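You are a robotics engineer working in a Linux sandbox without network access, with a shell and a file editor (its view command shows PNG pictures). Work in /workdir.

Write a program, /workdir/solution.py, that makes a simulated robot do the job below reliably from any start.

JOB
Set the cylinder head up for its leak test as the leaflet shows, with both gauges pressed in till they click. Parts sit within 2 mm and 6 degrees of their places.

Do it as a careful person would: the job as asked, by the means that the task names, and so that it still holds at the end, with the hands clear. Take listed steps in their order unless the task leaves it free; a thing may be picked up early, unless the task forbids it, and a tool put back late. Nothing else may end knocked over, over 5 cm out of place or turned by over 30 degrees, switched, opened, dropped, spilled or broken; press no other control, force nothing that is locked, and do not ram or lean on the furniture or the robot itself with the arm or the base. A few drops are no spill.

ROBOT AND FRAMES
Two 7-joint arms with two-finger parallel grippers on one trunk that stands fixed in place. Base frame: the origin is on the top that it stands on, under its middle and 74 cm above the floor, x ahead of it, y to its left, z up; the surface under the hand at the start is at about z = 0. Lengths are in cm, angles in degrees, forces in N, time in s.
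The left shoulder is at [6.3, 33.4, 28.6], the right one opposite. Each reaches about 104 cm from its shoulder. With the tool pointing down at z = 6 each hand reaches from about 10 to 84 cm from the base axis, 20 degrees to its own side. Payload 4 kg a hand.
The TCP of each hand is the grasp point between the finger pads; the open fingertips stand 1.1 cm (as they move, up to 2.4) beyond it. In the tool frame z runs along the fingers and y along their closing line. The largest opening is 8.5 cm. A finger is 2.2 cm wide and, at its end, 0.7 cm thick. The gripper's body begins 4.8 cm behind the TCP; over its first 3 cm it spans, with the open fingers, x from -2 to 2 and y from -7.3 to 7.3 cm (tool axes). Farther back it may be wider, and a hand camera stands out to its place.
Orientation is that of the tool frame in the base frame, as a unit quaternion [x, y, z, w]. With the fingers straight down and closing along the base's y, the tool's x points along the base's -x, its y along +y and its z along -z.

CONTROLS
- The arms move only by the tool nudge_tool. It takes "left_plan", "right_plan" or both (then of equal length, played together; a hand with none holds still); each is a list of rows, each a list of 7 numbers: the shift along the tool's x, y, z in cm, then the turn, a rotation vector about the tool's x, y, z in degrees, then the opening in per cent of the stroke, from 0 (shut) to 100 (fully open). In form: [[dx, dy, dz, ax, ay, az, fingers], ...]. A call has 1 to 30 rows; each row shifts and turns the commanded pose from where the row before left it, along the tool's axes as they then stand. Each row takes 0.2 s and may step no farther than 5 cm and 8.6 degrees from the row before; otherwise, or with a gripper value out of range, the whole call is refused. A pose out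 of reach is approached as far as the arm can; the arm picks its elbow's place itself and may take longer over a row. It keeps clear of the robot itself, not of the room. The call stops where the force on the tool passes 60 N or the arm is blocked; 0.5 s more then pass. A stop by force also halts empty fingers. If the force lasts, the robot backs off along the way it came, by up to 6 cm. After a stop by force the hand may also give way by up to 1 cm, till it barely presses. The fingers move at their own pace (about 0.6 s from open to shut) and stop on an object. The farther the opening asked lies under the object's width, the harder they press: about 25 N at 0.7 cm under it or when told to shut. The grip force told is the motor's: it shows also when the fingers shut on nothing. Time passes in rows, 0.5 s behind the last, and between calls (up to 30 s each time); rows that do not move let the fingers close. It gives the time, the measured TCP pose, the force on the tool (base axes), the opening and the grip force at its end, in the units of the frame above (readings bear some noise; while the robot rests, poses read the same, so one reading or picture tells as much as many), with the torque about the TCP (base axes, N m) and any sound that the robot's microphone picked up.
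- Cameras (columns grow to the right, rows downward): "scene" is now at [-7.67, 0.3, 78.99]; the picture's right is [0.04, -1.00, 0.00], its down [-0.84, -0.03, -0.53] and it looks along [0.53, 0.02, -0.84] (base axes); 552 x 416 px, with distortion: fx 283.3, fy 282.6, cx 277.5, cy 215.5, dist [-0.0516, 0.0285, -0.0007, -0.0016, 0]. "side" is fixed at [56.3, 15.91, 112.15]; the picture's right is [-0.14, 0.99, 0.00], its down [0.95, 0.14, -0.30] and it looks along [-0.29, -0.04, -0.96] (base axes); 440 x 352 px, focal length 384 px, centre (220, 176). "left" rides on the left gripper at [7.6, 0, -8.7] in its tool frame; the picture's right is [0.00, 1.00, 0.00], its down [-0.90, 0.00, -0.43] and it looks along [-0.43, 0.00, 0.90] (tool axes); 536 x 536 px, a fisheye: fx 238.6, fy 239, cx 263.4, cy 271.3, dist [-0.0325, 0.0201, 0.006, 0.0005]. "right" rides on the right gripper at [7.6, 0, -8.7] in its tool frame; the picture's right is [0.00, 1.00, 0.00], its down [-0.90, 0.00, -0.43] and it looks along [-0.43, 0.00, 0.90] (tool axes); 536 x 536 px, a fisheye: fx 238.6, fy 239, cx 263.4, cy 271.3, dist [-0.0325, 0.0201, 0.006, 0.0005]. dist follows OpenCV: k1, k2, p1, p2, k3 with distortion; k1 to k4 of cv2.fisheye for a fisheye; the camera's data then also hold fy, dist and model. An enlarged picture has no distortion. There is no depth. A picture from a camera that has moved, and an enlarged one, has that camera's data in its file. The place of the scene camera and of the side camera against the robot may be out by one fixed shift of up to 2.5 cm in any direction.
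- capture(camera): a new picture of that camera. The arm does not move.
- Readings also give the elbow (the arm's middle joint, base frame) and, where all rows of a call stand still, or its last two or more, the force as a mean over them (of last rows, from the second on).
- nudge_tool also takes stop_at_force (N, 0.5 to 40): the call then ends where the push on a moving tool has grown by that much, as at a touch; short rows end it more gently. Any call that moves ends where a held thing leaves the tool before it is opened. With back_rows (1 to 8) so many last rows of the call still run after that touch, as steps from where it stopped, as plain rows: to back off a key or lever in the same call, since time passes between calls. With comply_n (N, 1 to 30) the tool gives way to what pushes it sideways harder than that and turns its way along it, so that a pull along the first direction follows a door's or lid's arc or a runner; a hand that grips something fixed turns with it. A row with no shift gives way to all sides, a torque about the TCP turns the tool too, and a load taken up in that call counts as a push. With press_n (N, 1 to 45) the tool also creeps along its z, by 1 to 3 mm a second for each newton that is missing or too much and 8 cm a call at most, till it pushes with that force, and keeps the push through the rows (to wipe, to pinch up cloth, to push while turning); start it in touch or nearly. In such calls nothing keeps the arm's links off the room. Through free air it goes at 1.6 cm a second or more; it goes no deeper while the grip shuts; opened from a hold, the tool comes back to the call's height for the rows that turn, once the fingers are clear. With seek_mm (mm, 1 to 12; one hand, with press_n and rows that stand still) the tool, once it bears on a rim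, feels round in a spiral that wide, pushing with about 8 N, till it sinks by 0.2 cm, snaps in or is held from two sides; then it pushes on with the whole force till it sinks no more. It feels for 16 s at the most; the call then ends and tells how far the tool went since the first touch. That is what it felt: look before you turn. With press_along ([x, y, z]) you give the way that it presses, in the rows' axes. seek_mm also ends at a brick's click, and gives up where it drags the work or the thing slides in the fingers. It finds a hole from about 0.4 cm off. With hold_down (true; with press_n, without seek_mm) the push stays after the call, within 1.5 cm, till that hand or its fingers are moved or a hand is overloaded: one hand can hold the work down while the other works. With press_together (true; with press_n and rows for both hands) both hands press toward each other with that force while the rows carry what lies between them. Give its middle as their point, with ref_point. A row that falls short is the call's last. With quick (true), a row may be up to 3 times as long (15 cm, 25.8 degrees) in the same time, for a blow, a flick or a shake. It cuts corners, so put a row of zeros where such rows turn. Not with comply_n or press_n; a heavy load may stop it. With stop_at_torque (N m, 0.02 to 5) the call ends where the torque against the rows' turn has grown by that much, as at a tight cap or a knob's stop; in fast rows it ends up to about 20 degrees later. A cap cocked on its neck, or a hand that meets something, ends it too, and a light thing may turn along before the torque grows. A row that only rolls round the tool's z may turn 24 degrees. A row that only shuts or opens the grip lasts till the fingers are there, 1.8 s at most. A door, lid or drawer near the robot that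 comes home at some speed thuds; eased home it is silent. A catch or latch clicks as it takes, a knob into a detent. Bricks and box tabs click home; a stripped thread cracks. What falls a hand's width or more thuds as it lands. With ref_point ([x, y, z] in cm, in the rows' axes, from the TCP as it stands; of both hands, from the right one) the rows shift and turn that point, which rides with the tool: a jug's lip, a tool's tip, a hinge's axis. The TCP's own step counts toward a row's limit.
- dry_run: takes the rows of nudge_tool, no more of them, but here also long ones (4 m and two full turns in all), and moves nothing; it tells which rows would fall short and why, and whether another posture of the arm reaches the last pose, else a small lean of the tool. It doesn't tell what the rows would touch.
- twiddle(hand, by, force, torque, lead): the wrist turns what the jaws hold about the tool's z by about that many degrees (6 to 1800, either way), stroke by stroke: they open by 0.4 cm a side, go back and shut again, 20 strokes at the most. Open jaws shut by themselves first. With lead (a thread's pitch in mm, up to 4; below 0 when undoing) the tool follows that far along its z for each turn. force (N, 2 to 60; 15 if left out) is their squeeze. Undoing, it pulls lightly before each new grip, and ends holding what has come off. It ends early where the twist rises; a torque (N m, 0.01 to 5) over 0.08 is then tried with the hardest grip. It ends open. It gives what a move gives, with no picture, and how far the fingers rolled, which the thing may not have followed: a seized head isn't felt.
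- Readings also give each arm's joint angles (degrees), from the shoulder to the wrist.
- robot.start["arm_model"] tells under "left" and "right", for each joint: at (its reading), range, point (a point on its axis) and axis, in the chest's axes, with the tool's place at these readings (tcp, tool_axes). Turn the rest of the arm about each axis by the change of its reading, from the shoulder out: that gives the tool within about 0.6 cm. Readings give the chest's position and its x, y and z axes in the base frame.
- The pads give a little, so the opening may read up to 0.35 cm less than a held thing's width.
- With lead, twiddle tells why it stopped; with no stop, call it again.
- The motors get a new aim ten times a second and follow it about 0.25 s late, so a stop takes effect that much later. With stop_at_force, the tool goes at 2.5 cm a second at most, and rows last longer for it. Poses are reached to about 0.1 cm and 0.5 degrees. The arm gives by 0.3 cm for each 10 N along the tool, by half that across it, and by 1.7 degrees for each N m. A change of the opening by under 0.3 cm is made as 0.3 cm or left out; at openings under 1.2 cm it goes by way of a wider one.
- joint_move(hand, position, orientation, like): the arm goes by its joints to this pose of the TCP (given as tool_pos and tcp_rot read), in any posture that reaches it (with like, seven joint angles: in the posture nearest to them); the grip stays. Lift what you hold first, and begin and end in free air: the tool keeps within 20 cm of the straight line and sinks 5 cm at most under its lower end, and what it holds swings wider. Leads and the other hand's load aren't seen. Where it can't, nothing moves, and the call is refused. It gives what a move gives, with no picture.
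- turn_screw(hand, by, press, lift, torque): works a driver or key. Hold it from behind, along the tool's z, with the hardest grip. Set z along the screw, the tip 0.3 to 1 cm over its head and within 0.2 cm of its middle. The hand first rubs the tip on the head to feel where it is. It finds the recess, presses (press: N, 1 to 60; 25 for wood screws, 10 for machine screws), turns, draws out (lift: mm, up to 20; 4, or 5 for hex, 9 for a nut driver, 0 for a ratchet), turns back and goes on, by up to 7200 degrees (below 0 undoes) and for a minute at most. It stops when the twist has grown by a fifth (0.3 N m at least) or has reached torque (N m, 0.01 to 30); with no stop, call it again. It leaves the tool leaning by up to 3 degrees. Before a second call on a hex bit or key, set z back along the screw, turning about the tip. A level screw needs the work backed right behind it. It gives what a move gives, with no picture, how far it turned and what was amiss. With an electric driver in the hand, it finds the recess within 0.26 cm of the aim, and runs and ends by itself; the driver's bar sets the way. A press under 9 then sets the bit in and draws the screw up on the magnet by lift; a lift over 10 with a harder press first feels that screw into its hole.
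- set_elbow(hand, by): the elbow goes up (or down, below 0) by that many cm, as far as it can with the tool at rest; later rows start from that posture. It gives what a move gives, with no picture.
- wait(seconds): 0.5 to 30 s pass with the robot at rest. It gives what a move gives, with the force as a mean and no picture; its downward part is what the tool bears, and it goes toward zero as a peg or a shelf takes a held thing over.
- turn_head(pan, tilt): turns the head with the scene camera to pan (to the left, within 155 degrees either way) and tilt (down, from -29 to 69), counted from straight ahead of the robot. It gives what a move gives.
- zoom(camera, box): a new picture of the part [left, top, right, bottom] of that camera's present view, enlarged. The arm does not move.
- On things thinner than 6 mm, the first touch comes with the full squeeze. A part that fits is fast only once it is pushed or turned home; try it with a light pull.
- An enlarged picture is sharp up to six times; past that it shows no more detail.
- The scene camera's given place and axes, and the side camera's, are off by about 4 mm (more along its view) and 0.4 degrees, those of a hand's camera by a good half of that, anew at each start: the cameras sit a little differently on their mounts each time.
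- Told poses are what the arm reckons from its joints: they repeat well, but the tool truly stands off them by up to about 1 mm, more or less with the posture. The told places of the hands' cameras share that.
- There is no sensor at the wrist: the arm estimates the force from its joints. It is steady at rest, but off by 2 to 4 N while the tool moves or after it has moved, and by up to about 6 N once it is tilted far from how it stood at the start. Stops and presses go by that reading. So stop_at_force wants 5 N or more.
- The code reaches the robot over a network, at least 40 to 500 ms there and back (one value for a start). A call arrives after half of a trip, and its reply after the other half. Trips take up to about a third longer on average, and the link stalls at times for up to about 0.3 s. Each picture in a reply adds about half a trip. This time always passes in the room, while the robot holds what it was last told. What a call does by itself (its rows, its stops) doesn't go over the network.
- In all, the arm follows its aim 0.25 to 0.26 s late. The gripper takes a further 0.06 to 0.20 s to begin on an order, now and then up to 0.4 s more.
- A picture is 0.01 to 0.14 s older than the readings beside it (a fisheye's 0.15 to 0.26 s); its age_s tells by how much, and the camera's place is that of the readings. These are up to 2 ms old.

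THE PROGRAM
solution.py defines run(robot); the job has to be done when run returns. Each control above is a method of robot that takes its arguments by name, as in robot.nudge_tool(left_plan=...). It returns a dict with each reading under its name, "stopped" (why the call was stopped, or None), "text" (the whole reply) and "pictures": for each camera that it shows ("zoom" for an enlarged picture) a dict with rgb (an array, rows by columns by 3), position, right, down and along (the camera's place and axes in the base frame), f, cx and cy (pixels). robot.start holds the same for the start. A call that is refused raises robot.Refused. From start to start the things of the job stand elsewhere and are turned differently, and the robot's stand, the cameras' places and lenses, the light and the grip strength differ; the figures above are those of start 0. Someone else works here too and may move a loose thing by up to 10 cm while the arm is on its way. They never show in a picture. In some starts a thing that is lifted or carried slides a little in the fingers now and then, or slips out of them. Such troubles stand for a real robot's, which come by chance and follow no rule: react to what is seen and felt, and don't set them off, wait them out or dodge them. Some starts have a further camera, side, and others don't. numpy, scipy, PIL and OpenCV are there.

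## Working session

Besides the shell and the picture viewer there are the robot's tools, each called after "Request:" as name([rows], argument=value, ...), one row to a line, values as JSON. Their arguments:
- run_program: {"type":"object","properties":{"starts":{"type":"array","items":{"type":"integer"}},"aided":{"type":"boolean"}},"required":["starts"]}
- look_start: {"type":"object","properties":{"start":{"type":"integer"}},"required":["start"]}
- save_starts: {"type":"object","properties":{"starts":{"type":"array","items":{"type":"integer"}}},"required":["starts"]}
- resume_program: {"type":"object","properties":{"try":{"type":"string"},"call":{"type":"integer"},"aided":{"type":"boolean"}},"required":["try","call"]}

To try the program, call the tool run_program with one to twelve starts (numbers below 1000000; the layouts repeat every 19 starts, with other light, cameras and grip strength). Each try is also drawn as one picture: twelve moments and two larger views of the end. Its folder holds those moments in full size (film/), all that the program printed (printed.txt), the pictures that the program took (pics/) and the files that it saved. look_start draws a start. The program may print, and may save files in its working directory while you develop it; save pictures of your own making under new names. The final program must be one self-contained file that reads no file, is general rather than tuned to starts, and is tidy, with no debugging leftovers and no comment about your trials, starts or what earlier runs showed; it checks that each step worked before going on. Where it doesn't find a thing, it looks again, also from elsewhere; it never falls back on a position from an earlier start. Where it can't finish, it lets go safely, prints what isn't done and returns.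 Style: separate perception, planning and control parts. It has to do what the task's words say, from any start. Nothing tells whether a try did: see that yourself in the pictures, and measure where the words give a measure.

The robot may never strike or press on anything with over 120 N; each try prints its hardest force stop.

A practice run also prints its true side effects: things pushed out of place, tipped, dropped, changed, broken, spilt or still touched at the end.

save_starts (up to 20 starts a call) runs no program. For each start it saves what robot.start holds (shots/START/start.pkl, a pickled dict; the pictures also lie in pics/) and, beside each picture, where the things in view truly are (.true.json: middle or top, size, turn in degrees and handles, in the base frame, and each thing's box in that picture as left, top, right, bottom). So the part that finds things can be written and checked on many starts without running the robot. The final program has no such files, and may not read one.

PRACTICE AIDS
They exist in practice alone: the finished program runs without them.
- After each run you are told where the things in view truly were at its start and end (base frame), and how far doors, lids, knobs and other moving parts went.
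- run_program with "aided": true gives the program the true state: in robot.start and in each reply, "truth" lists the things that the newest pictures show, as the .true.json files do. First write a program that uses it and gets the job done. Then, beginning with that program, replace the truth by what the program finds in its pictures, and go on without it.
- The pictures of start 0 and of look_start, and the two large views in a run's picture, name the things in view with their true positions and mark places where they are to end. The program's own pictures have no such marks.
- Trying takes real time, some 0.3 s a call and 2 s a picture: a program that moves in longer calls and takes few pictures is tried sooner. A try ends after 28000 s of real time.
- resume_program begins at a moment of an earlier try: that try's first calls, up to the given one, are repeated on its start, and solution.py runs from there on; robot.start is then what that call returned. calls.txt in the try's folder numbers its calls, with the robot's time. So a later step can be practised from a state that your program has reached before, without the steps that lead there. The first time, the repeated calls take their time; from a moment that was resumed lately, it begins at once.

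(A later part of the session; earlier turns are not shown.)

```bash
cd /workdir; ls; wc -l src/*; cat build.sh mkdev.sh devhook.py; cat src/85_job.py
```

```text
__pycache__
build.sh
data.py
dev.py
devhook.py
kin0.py
lib.py
memlog.sh
mkdev.sh
mont.py
pics
runs
rv.py
shots
showlog.py
solution.py
src
start0
sub.py
summ.py
tmp
tr.sh
    18 src/00_head.py
   204 src/10_geometry.py
   199 src/20_models.py
   278 src/30_vision.py
   272 src/40_finding.py
   208 src/50_arms.py
   238 src/60_grips.py
   104 src/70_robot.py
   216 src/80_scout.py
   360 src/85_job.py
  2097 total
#!/bin/bash
cd /workdir; cat src/[0-8]*.py > lib.py; python3 -c "import lib"
#!/bin/bash
# solution.py = library + logging hooks (+ an optional experiment file)
cd /workdir; ./build.sh
{ cat lib.py; cat <<'X'

_run=run
def run(robot):
    import sys; sys.path.insert(0,'/workdir'); import devhook; devhook.install(globals(),robot)
    try: return globals().get('experiment',_run)(robot)
    except devhook.Stop: print('DEV STOP')
X
[ -n "$1" ] && cat $1; } > solution.py
"""Development hooks: logs calls and fits, saves overlays and checkpoints."""
import time, pickle, traceback, functools, cv2, numpy as np, os, glob
class Stop(Exception): pass
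def install(G,robot):
    log=open('trace.txt','w'); S=dict(t=0,n=0,calls=0); t0=time.time()
    np.set_printoptions(precision=2,suppress=True,linewidth=200)
    def say(*a): print('%6.1f'%S['t'],*a,file=log,flush=True)
    G['say']=say; G['S']=S
    Body=G['Body']; call=Body.call; gap=G['gap']; angle=G['angle']; Z=G['Z']; inverse=G['inverse']; carry=G['carry']
    def logged_call(self,control,**a):
        try: r=call(self,control,**a)
        except G['Trouble'] as e: say('    REFUSED',str(e)[:200]); raise
        S['t']=r.get('time',S['t']); S['body']=self; S['calls']+=1
        h=a.get('hand') or ('left' if 'left_plan' in a else 'right' if 'right_plan' in a else None)
        if h:
            if control=='joint_move': extra='dq %.0f'%np.abs(self.posture(h)-a['like']).max()
            else: extra='rows %d'%len(a.get(h+'_plan',()))
            say('   ',control[:5],h[0],self.tool(h)[:3,3],'F',np.round(self.readings[h+'_ft_force']),'op',self.opening(h),extra,(r['stopped'] or '')[:110],r.get('heard') or '','REACH' if 'reach' in r['text'] else '')
        elif r.get('heard'): say('    heard',r['heard'])
        return r
    Body.call=logged_call
    view=Body.view
    def logged_view(self,hand,*a,**k):
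        v=view(self,hand,*a,**k); S['n']+=1; v.picture['n']=S['n']
        pickle.dump(dict(pic={k:x for k,x in v.picture.items() if k!='im'},camera=v.camera,metal=v.metal,tool=self.tool(hand),opening=self.opening(hand),hand=hand,robot=[(type(s).__name__,s.low,s.high,s.where) for s in v.robot]),open('v%03d.pkl'%S['n'],'wb'))
        S['last']=S.get('last','')+' %d%s'%(S['n'],hand[0]); return v
    Body.view=logged_view
    def ns(): return 'v'+S.pop('last','')
    def draw(v,t,col=None):
        im=v.picture.setdefault('im',v.picture['rgb'].copy())
        _,px,_,_,_,vis=G['trace'](v,t.shape,t.pose[None],list(v.robot))
        for u in px[vis]: cv2.circle(im,tuple(np.round(u*16).astype(int)),14,col or((0,255,0) if isinstance(t.shape,G['Turned']) else (255,0,255)),-1,cv2.LINE_AA,4)
        cv2.imwrite('o%03d.jpg'%v.picture['n'],im[...,::-1],[1,92])
    def wrap(name,show):
        f=G.get(name)
        if f is None: return
        def g(*a,**k):
            t=time.time(); r=f(*a,**k)
            try: show(r,time.time()-t,*a,**k)
            except Exception: say(traceback.format_exc())
            return r
        G[name]=g
    def six(a,b):
        d=inverse(a)@b; return d[:3,3],G['rotvec'](d[:3,:3]).round(1)
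    def s_spot(r,dt,v,part,*a,**k): draw(v,r); say('  spot',ns(),r.shape.name,'%.2f'%r.score,r.middle,'d',r.middle-part.middle,'%.1f'%angle(r.axis,part.axis))
    def s_reg(r,dt,v,th,*a,**k):
        draw(r[0],th,(0,200,255)); S['reg']=S.get('reg','')+' %.2f %s'%(r[1],carry(r[0].camera@inverse(v.camera),th.middle)-th.middle)
    def s_hand(r,dt,views,shape,guess,pads):
        for v in views: draw(v,r)
        pickle.dump(dict(shape=shape.name,guess=guess,pads=pads,pose=r.pose,views=[(v.picture['n'],v.camera,[(type(s).__name__,s.low,s.high,s.where) for s in v.robot]) for v in views]),open('h%03d.pkl'%views[0].picture['n'],'wb'))
        say('  in_hand',ns(),'%.2f'%r.score,'tip',r.pose[:3,3],'d',(r.pose-guess)[:3,3],'turn %.1f'%angle(r.axis,guess[:3,2]),'lean %.1f'%angle(r.axis,Z),'| reg'+S.pop('reg',''),'t%.1f'%dt)
    def s_place(r,dt,views,shape,home,highest,screens):
        for v in views: draw(v,r)
        pickle.dump(dict(shape=shape.name,home=home,highest=highest,screens=[(type(s).__name__,s.low,s.high,s.where) for s in screens],views=[(v.picture['n'],v.camera,[(type(s).__name__,s.low,s.high,s.where) for s in v.robot]) for v in views]),open('p%03d.pkl'%views[0].picture['n'],'wb'))
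        say('  in_place',ns(),shape.name,'%.2f'%r.score,(r.pose-home)[:3,3],'lean %.1f'%angle(r.axis,Z),'| reg'+S.pop('reg',''))
    def s_parts(r,dt,views,wanted,middle,reach,things):
        pickle.dump(dict(wanted={k.name:n for k,n in wanted.items()},middle=middle,reach=reach,things=[(t.shape.name,t.pose) for t in things],views=[v.picture['n'] for v in views]),open('f%03d.pkl'%views[0].picture['n'],'wb'))
        say('  found',ns(),list(wanted.values()),['%s %.2f/%.2f %s %.0f'%(p.shape.name[0],p.score,p.margin,p.middle.round(1),angle(p.axis,Z)) for p in r],'t%.0f'%dt)
    def s_fix(r,dt,*a,**k): say('  fixture',r.shape.name,'%.2f'%r.score,r.middle,'t%.0f'%dt)
    def s_cal(r,dt,*a,**k): say('  calibrate',ns(),*six(np.eye(4),r[0]),'%.2f'%r[1].score,r[1].middle)
    def s_picks(r,dt,space,part,grips,*a,**k):
        d=lambda p:'w%.1f pitch %.0f op %.1f cost %.1f z%s lift %s'%(p.grip.width,np.degrees(np.arctan2(-p.grip.tool[0,2],-p.grip.tool[2,2])),p.opening,p.cost,p.tool[:3,2],p.lift)
        say('  picks',part.shape.name,part.middle,'%.0f'%angle(part.axis,Z),len(r),d(r[0]) if r else '','t%.1f'%dt)
    for n,f in dict(spot=s_spot,register=s_reg,in_hand=s_hand,in_place=s_place,find_parts=s_parts,find_fixture=s_fix,calibrate=s_cal,plan_picks=s_picks).items(): wrap(n,f)
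    G['draw']=draw
    def method(cls,name):
        f=getattr(cls,name)
        def g(self,*a,**k):
            if name=='fill': save(self)
            if name in('fill','survey') and not S.get('fin') and (time.time()-t0>G.get('LIMIT',2400) or S.get('same',0)>=G.get('SAME',3)): say('DEV STOP'); raise Stop()
            if name=='finish': S['fin']=1
            say(name.upper(),*[x if isinstance(x,(str,int,float)) else getattr(getattr(x,'shape',None),'name',x if isinstance(x,np.ndarray) and x.size<4 else '') for x in a],'| call %d real %.0f'%(S['calls'],time.time()-t0))
            try: return f(self,*a,**k)
            except G['Trouble'] as e:
                if not getattr(e,'said',0): say('!! TROUBLE',e); e.said=1; S['same']=S.get('same',0)+1 if S.get('text')==str(e) else 1; S['text']=str(e)
                raise
            except Stop: raise
            except Exception:
                say(traceback.format_exc()); raise
        setattr(cls,name,g)
    for cls in('Scout','Worker','Job'):
        for name in('survey','take','insert','fill','confirm','press','put_down','finish','audit'):
            if hasattr(G[cls],name): method(G[cls],name)
    # checkpoints
    shapes={v.name:v for v in G.values() if isinstance(v,(G['Rigid'],G['Turned']))}; PL=G['PLACES']
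    def save(job):
        if job.worker.part is not None: return
        sc=job.scout; B=lambda b:(b.low,b.high)
        D=dict(things=[(t.shape.name,t.pose) for t in sc.things],placed={PL.index(p):sc.things.index(t) for p,t in sc.placed.items()},wall=B(sc.wall),unseen={k:B(b) for k,b in sc.unseen.items()},
               calibrated=sc.calibrated,parked=sc.parked,mount=job.body.mount,metal=job.body.metal,told=job.body.told_mount,asked=job.body.asked,done=[PL.index(p) for p in job.done],doubt=job.doubt,failed=job.worker.failed,hand=job.worker.hand,calls=S['calls'],n=S['n'],
               key=[job.body.readings[h+'_tool_pos'] for h in G['HANDS']],time=S['t'],arm_model=robot.start.get('arm_model'))
        pickle.dump(D,open('c%04d.pkl'%S['calls'],'wb'))
    init=G['Job'].__init__
    def resumed(job,robot):
        init(job,robot); t=robot.start.get('time',0)
        if t<1: return
        best=None
        for f in sorted(glob.glob('/workdir/runs/*/c[0-9]*.pkl')):
            D=pickle.load(open(f,'rb')); d=np.abs(np.array(D['key'])-[robot.start[h+'_tool_pos'] for h in G['HANDS']]).max()+0.02*abs(D['time']-t)
            if best is None or d<best[0]: best=d,f,D
        d,f,D=best; say('RESUME',f,d); sc=job.scout; Box=G['Box']
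        sc.things=[G['Thing'](shapes[n],P) for n,P in D['things']]; sc.placed={PL[i]:sc.things[j] for i,j in D['placed'].items()}
        sc.wall=Box(*D['wall']); sc.unseen={k:Box(*b) for k,b in D['unseen'].items()}; sc.calibrated=D['calibrated']; sc.parked=D['parked']
        job.body.mount=D['mount']; job.body.metal=D.get('metal',job.body.metal); job.body.told_mount=D['told']; job.body.asked=D['asked']; job.done=[PL[i] for i in D['done']]; job.doubt=D['doubt']; job.worker.failed=D['failed']; job.worker.hand=D['hand']; S['calls']=D['calls']+2
    G['Job'].__init__=resumed

# =============================================================================
# Control: handling the parts
# =============================================================================

POKES = np.vstack([np.zeros((2, 3)), turn(Z, [0, 180, 60, 240, 120, 300]) @ X])     # the ways in which a hole is felt for


class Worker:
    """Takes parts and puts them down, with one hand at a time."""

    def __init__(self, body, scout):
        self.body, self.scout = body, scout
        self.hand, self.part, self.grip = HANDS[0], None, None       # the hand at work, what it holds and how
        self.failed = []                                              # tool poses at which a grip went wrong

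    @property
    def tool(self):
        return self.body.tool(self.hand)

    def load(self):
        """Points on the held part, in the tool's frame."""
        return carry(inverse(self.grip.tool), skin_of(self.part.shape)) if self.part else np.zeros((0, 3))

    def space(self, *without):
        return self.scout.space(self.hand, without, self.load())

    def check_grip(self):
        if self.part and self.body.opening(self.hand) < 0.1:
            part, self.part = self.part, None
            raise Trouble(f"the {part.shape.name} slipped out", self.tool[:3, 3])

    def slide(self, *legs, force=TOUCH):
        arrived = self.body.slide(self.hand, *legs, force=force)
        self.check_grip()
        return arrived

    def lift(self, way):
        """Moves away by a shift, also against some drag."""
        goal = shifted(self.tool, way)
        return self.slide((goal, 1.0), force=12) or self.slide((goal, 0.5), force=15)

    def swing(self, options):
        """Goes to the first of these (pose, posture) to which there is a free path; gives its number."""
        self.scout.parked.pop(self.hand, None)
        for number, (tool, posture) in enumerate(options):
            if self.body.swing(self.hand, self.space(), tool, posture):
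                self.check_grip()
                return number
        raise Trouble(f"the {self.hand} arm finds no free way")

    def come_clear(self):
        """Brings the hand out into free air."""
        self.check_grip()
        for _ in range(4):
            if self.space().gaps(self.tool) < 1.2:
                self.lift(3 * (Z if self.part else unit(Z - 2 * self.tool[:3, 2])))

    def release(self):
        """Lets go, and draws the fingers away; gives the part."""
        part, self.part = self.part, None
        self.body.set_opening(self.hand, release_width(self.grip))
        self.lift(5 * Z if self.grip.firm and part.shape is not GAUGE else -5 * self.tool[:3, 2])
        return part

    def take(self, hand, picks):
        """Takes a part by the first of these picks that the arm can get to."""
        body, scout, self.hand = self.body, self.scout, hand
        body.set_opening(hand, max(pick.opening for pick in picks[:4]))
        pick = picks[self.swing([(pick.standoff, pick.posture) for pick in picks[:4]])]
        part, name = pick.part, pick.part.shape.name
        doubted = self.failures(part)
        self.failed.append(pick.tool)
        body.set_opening(hand, pick.opening)
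        body.rest(hand)
        seen = spot(body.view(hand, carry(part.pose, skin_of(part.shape)), margin=1.5), part, scout.others(part))
        if seen.score < 0.5 and not doubted:
            raise Trouble(f"the {name} is not where it was", part.middle)
        move = seen.pose @ inverse(part.pose) if seen.score >= 0.5 else pose()
        tool, part.pose = move @ pick.tool, move @ part.pose
        legs = [(move @ pick.standoff, 1.0), (tool @ pose(-2.5 * Z), 1.0), (tool, 0.25)]
        if self.slide(*legs):
            body.set_opening(hand, 0)
        if not max(pick.grip.width - 0.4, 0.1) < body.opening(hand) < pick.grip.width + 0.3:
            if part.shape in TWIN and pick.grip.firm and abs(body.opening(hand) - 2 * TWIN[part.shape].radius) < 0.15:
                part.shape, part.margin = TWIN[part.shape], 1.0
            body.set_opening(hand, max(pick.opening, body.opening(hand) + 0.4))
            self.slide((legs[0][0], 1.0), force=15)
            raise Trouble(f"the {name} was not gripped", part.middle)
        self.part, self.grip = part, pick.grip
        scout.things.remove(part)
        if not self.lift(pick.lift):
            raise Trouble(f"the {name} is caught", part.middle)
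        body.rest(hand)
        seen = self.held([body.view(hand, carry(self.tool, self.load()), margin=1.5)], self.tool)
        if seen.score > SURE and self.has_slid(inverse(seen.pose) @ self.tool):
            self.grip = replace(self.grip, tool=inverse(seen.pose) @ self.tool)
        self.failed.pop()

    def failures(self, part):
        return sum(clearance(tool[:3, 3], part.solids()) < 3 for tool in self.failed)

    def held(self, views, tool):
        """The held part as these views show it."""
        pads = tool @ pose((fingertip(self.grip.width) - 0.6) * Z)
        return in_hand(views, self.part.shape, tool @ inverse(self.grip.tool), pads)

    def has_slid(self, hold):
        """Whether the part lies much differently in the hand than it did."""
        shape = self.part.shape
        marks = skin_of(shape, 5.0) if shape is PLATE else np.array([0 * Z, shape.length * Z])
        return norm(carry(inverse(hold), marks) - carry(inverse(self.grip.tool), marks)).max() > 0.9

    def measure(self, place):
        """Finds the held part against its place.  Gives what sets the told poses right, and whether it has slid."""
        base, shape = self.scout.one(place.base), self.part.shape
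        expected = Thing(shape, self.tool @ inverse(self.grip.tool))
        mouth = self.scout.home(place)[:3, 3] + place.clear * Z
        points = np.vstack([carry(expected.pose, skin_of(shape)), circle(mouth, 4.5)])
        screens = [solid.grown(0.2) for solid in expected.solids(opaque=True)]
        views = self.scout.both_views(self.hand, base, points[points[:, 2] > DECK - 0.5], screens)
        self.check_grip()
        for view in views:
            view.robot += screens_of([base])
        tool = views[0].camera @ inverse(self.body.mount[self.hand])
        seen = self.held(views, tool)
        if seen.score < 0.3:
            raise Trouble(f"the {shape.name} does not show in the hand")
        hold = inverse(seen.pose) @ tool
        slid, self.grip = self.has_slid(hold), replace(self.grip, tool=hold)
        return self.tool @ inverse(tool), slid

    def line_up(self, place, put=None):
        """Brings the held part just over its place.  Gives the plan, and the tool's pose at which the part is home."""
        for _ in range(6):
            if put is None:
                puts = plan_insertions(self.space(), place, self.scout.home(place), self.grip)
                put = puts[self.swing([(put.hover, put.posture) for put in puts])]
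                self.scout.park(other(self.hand), watching=True)
            told, slid = self.measure(place)
            goal = told @ put.home @ self.grip.tool
            over = shifted(goal, (place.clear + 0.7) * Z)
            length, turned = gap(self.tool, over)
            if slid:
                self.lift(HOVER * Z * (length < HOVER) + 0.1 * Z)
                put = None
            elif length < 0.6 and turned < 2:
                return put, goal
            else:
                self.slide((shifted(over, max(self.tool[2, 3] - over[2, 3] - 1.5, 0) * Z), 1.0), (over, 0.5))
        raise Trouble(f"the {place.shape.name} cannot be lined up")

    def insert(self, place):
        """Puts the held part into its place and lets go of it there."""
        put = None
        for way in POKES:
            put, goal = self.line_up(place, put)
            goal = shifted(goal, place.play * way)
            legs = ((place.clear + 0.5, 0.3), (place.entry + 0.3, 0.4), (max(place.entry - 0.8, put.short), 0.12), (put.short, 0.4))
            self.slide(*[(shifted(goal, height * Z), step) for height, step in legs], force=place.feel)
            inside = self.tool[2, 3] - goal[2, 3] < max(place.entry - 1.2, place.entry / 2, put.short + 0.4)
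            if inside and not self.has_given_way(place):
                if not put.short:
                    self.push(goal, place.push)
                return self.release()
            self.lift(goal[:3, 3] + (place.clear + 0.7) * Z - self.tool[:3, 3])
        raise Trouble(f"the {place.shape.name} does not go in")

    def has_given_way(self, place):
        """Whether the held part plainly shows to have moved in the fingers instead of going into its hole."""
        expected = Thing(place.shape, self.tool @ inverse(self.grip.tool))
        points, top = carry(self.tool, self.load()), place.shape.solids[-1].high[2] * Z
        self.body.rest(self.hand)
        view = self.body.view(self.hand, points[points[:, 2] > DECK - 0.5], margin=2.0)
        view.robot += screens_of([self.scout.one(place.base)])
        seen = self.held([view], self.tool)
        moved = norm(carry(seen.pose, top) - carry(expected.pose, top)) > 0.7 or angle(seen.axis, expected.axis) > 15
        return moved and seen.score > SURE and place.shape is not DOWEL

    def push(self, goal, force):
        """Pushes down with a force; the arm gives a little for each newton."""
        self.slide((shifted(goal, -(0.4 + 0.035 * force) * Z), 0.12), force=force)

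    def press(self, place, force):
        """Presses a part that stands in its place home with the shut fingers."""
        shape, part = place.shape, self.scout.placed[place]
        top = shape.solids[-1].high[2] + fingertip(0)
        fingers = Grip(pose(top * Z, turn(Y, 180)), -1.0)
        self.body.set_opening(self.hand, 0)
        puts = plan_puts(self.space(part), shape, fingers, part.pose[None], 1.0, 0.0, 10)
        goal = puts[self.swing([(put.hover, put.posture) for put in puts])].home @ fingers.tool
        self.slide((shifted(goal, 0.4 * Z), 0.4))
        self.push(pose(goal[:3, 3] + (self.scout.home(place) - part.pose)[2, 3] * Z, goal[:3, :3]), force)
        self.lift(5 * Z)

    def set_downs(self, space, part, grip):
        around = self.scout.one(BOARDS[hand_for(part.shape)]).middle
        return plan_set_downs(space, part, grip, around)

    def put_down(self):
        """Lays the held part on a free spot of the bench; gives that spot."""
        puts = self.set_downs(self.space(), self.part, self.grip)
        put = puts[self.swing([(put.hover, put.posture) for put in puts])]
        goal = shifted(put.home @ self.grip.tool, (put.short + 0.05) * Z)
        self.slide((shifted(goal, 1.2 * Z), 0.5), (goal, 0.2), force=6)
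        part = self.release()
        part.pose = put.home
        self.scout.things.append(part)
        return part.middle


# =============================================================================
# Control: the job
# =============================================================================

class Job:
    """Fills the places in the leaflet's order, and works around what goes wrong."""

    MOVES, PATIENCE = 16, 7000      # the most moves for one place, and the most seconds for the whole job

    def __init__(self, robot):
        self.body = Body(robot)
        self.scout = Scout(self.body)
        self.worker = Worker(self.body, self.scout)
        self.done, self.doubt, self.unchecked, self.clicks = [], None, None, 0

    def picks(self, hand, part, place=None, ignoring=()):
        """Ways for a hand to take a part so that it can go to that place, or with no place to a free spot."""
        scout, worker = self.scout, self.worker
        scout.make_room(hand, part.middle)
        space = scout.space(hand, [part, *ignoring])
        if place:
            usable = [grip for grip in grips_of(part.shape) if grip.firm]
            puts = functools.partial(plan_insertions, space, place, scout.home(place))
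        else:
            usable, puts = grips_of(part.shape), functools.partial(worker.set_downs, space, part)
        overhangs = solids_of(thing for thing in scout.others(part, *ignoring) if thing.shape not in HOLES)
        return plan_picks(space, part, usable, overhangs, puts, worker.failed)

    def clearing_picks(self, hand, part):
        """Ways to take the loose part that is most in the way of a grip on this one."""
        near = [thing for thing in self.scout.loose() if thing is not part and distance_between(thing, part) < 12]
        for pick in self.picks(hand, part, None, near)[:1] if near else ():
            points = carry(pick.tool @ pose(-np.outer((0, 3, 6), Z)), hand_points(pick.opening, 0.8))
            return self.picks(hand, min(near, key=lambda thing: clearance(points, thing.solids()).min()))
        return []

    def moves(self, place, parts):
        """The kinds of move towards a place, the plainest first, as (hand, what plans the picks, whether direct).

        A part that cannot go there as it lies is first set aside, or else a part that is in its way.
        """
        hands, plan = (hand_for(place.shape), other(hand_for(place.shape))), functools.partial
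        return ([[(hand, plan(self.picks, hand, part, goal), goal) for part in parts]
                 for hand in hands for goal in (place, None)]
                + [[(hand, plan(self.clearing_picks, hand, part), None) for part in parts] for hand in hands])

    def choose(self, place):
        """The hand, its picks and whether they lead straight to the place; what has failed twice comes last."""
        scout, worker = self.scout, self.worker
        parts = sorted(scout.loose(place.shape), key=lambda part: (worker.failures(part), -part.middle[2]))
        free = [part for part in parts if not burdens(part, scout.loose(), scout.things)]
        if not free:
            parts = burdens(parts[0], scout.loose(), scout.things) + parts
        skip = worker.failures((free or parts)[0]) // 2 % 6
        moves = self.moves(place, free or parts)
        for kind in moves[skip:] + moves[:skip]:
            for hand, plan, goal in kind:
                picks = plan() if free or not goal else []
                if picks:
                    return hand, picks, bool(goal)
        raise Trouble(f"no {place.shape.name} can be gripped", parts[0].middle)

    def tidy_up(self):
        """After a setback: frees the hand, and looks at what has come of it."""
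        worker, scout = self.worker, self.scout
        worker.come_clear()
        if worker.part:
            scout.survey(worker.hand, worker.put_down() * (1, 1, 0), 13)
        if self.unchecked:
            self.confirm(self.unchecked)
        if self.doubt is not None:
            where, self.doubt = self.doubt, None
            scout.look_around(worker.hand, where)

    def confirm(self, place):
        """Looks whether a part has come home, presses it there if need be, and notes the place as done."""
        scout, worker, home = self.scout, self.worker, self.scout.home(place)
        ways = [(0.15, 0.1, -1), (-0.1, -0.2, -1), (0.1, -0.15, -1), (-0.2, 0.1, -1)]
        part = scout.placed[place]
        for attempt, way in enumerate(ways):
            seen = scout.inspect(worker.hand, place, way)
            if seen is None:
                continue
            clicked = place.shape is not GAUGE or self.body.clicks > self.clicks or attempt > 1
            if seen.pose[2, 3] < home[2, 3] + (0.3 if attempt else 0.18) and clicked:
                part.pose, self.unchecked = home, None
                self.done.append(place)
                return True
            part.pose = shifted(home, (seen.pose - home)[2, 3] * Z)
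            worker.press(place, place.push + 4 * attempt)
        scout.things.remove(scout.placed.pop(place))
        self.unchecked = None
        self.doubt = home[:3, 3] * (1, 1, 0) + DECK * Z
        return False

    def fill(self, place):
        """One move towards filling a place."""
        scout, worker, side = self.scout, self.worker, hand_for(place.shape)
        if not scout.things:
            scout.find_fixtures()
        for hand in reversed(HANDS):
            if hand not in scout.calibrated:
                scout.calibrate(hand)
        self.tidy_up()
        if place in self.done:
            return
        if side in scout.unseen:
            scout.first_look(side)
        if not scout.search(place.shape):
            raise Trouble(f"no {place.shape.name} was found")
        hand, picks, direct = self.choose(place)
        worker.take(hand, picks)
        if direct:
            self.clicks = self.body.clicks
            part = worker.insert(place)
            part.pose = scout.home(place)
            scout.things.append(part)
            scout.placed[place], self.unchecked = part, place
            self.confirm(place)

    def run(self):
        for place in PLACES:
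            for _ in range(self.MOVES):
                if place in self.done or self.body.readings["time"] > self.PATIENCE:
                    break
                try:
                    self.fill(place)
                except Trouble as trouble:
                    print("Setback:", trouble)
                    self.doubt = self.doubt if trouble.where is None else trouble.where
            if place not in self.done:
                break
        self.finish()

    def finish(self):
        """Lets go of what is still held, takes the hands clear and tells what is not done."""
        self.doubt = self.unchecked = None
        try:
            self.tidy_up()
            for hand in HANDS:
                self.scout.park(hand)
        except Trouble as trouble:
            print("Setback:", trouble)
        undone = [place.shape.name for place in PLACES if place not in self.done]
        print("Not done: " + ", ".join(undone) if undone else "The head is set up for its leak test.")


def run(robot):
    Job(robot).run()
```

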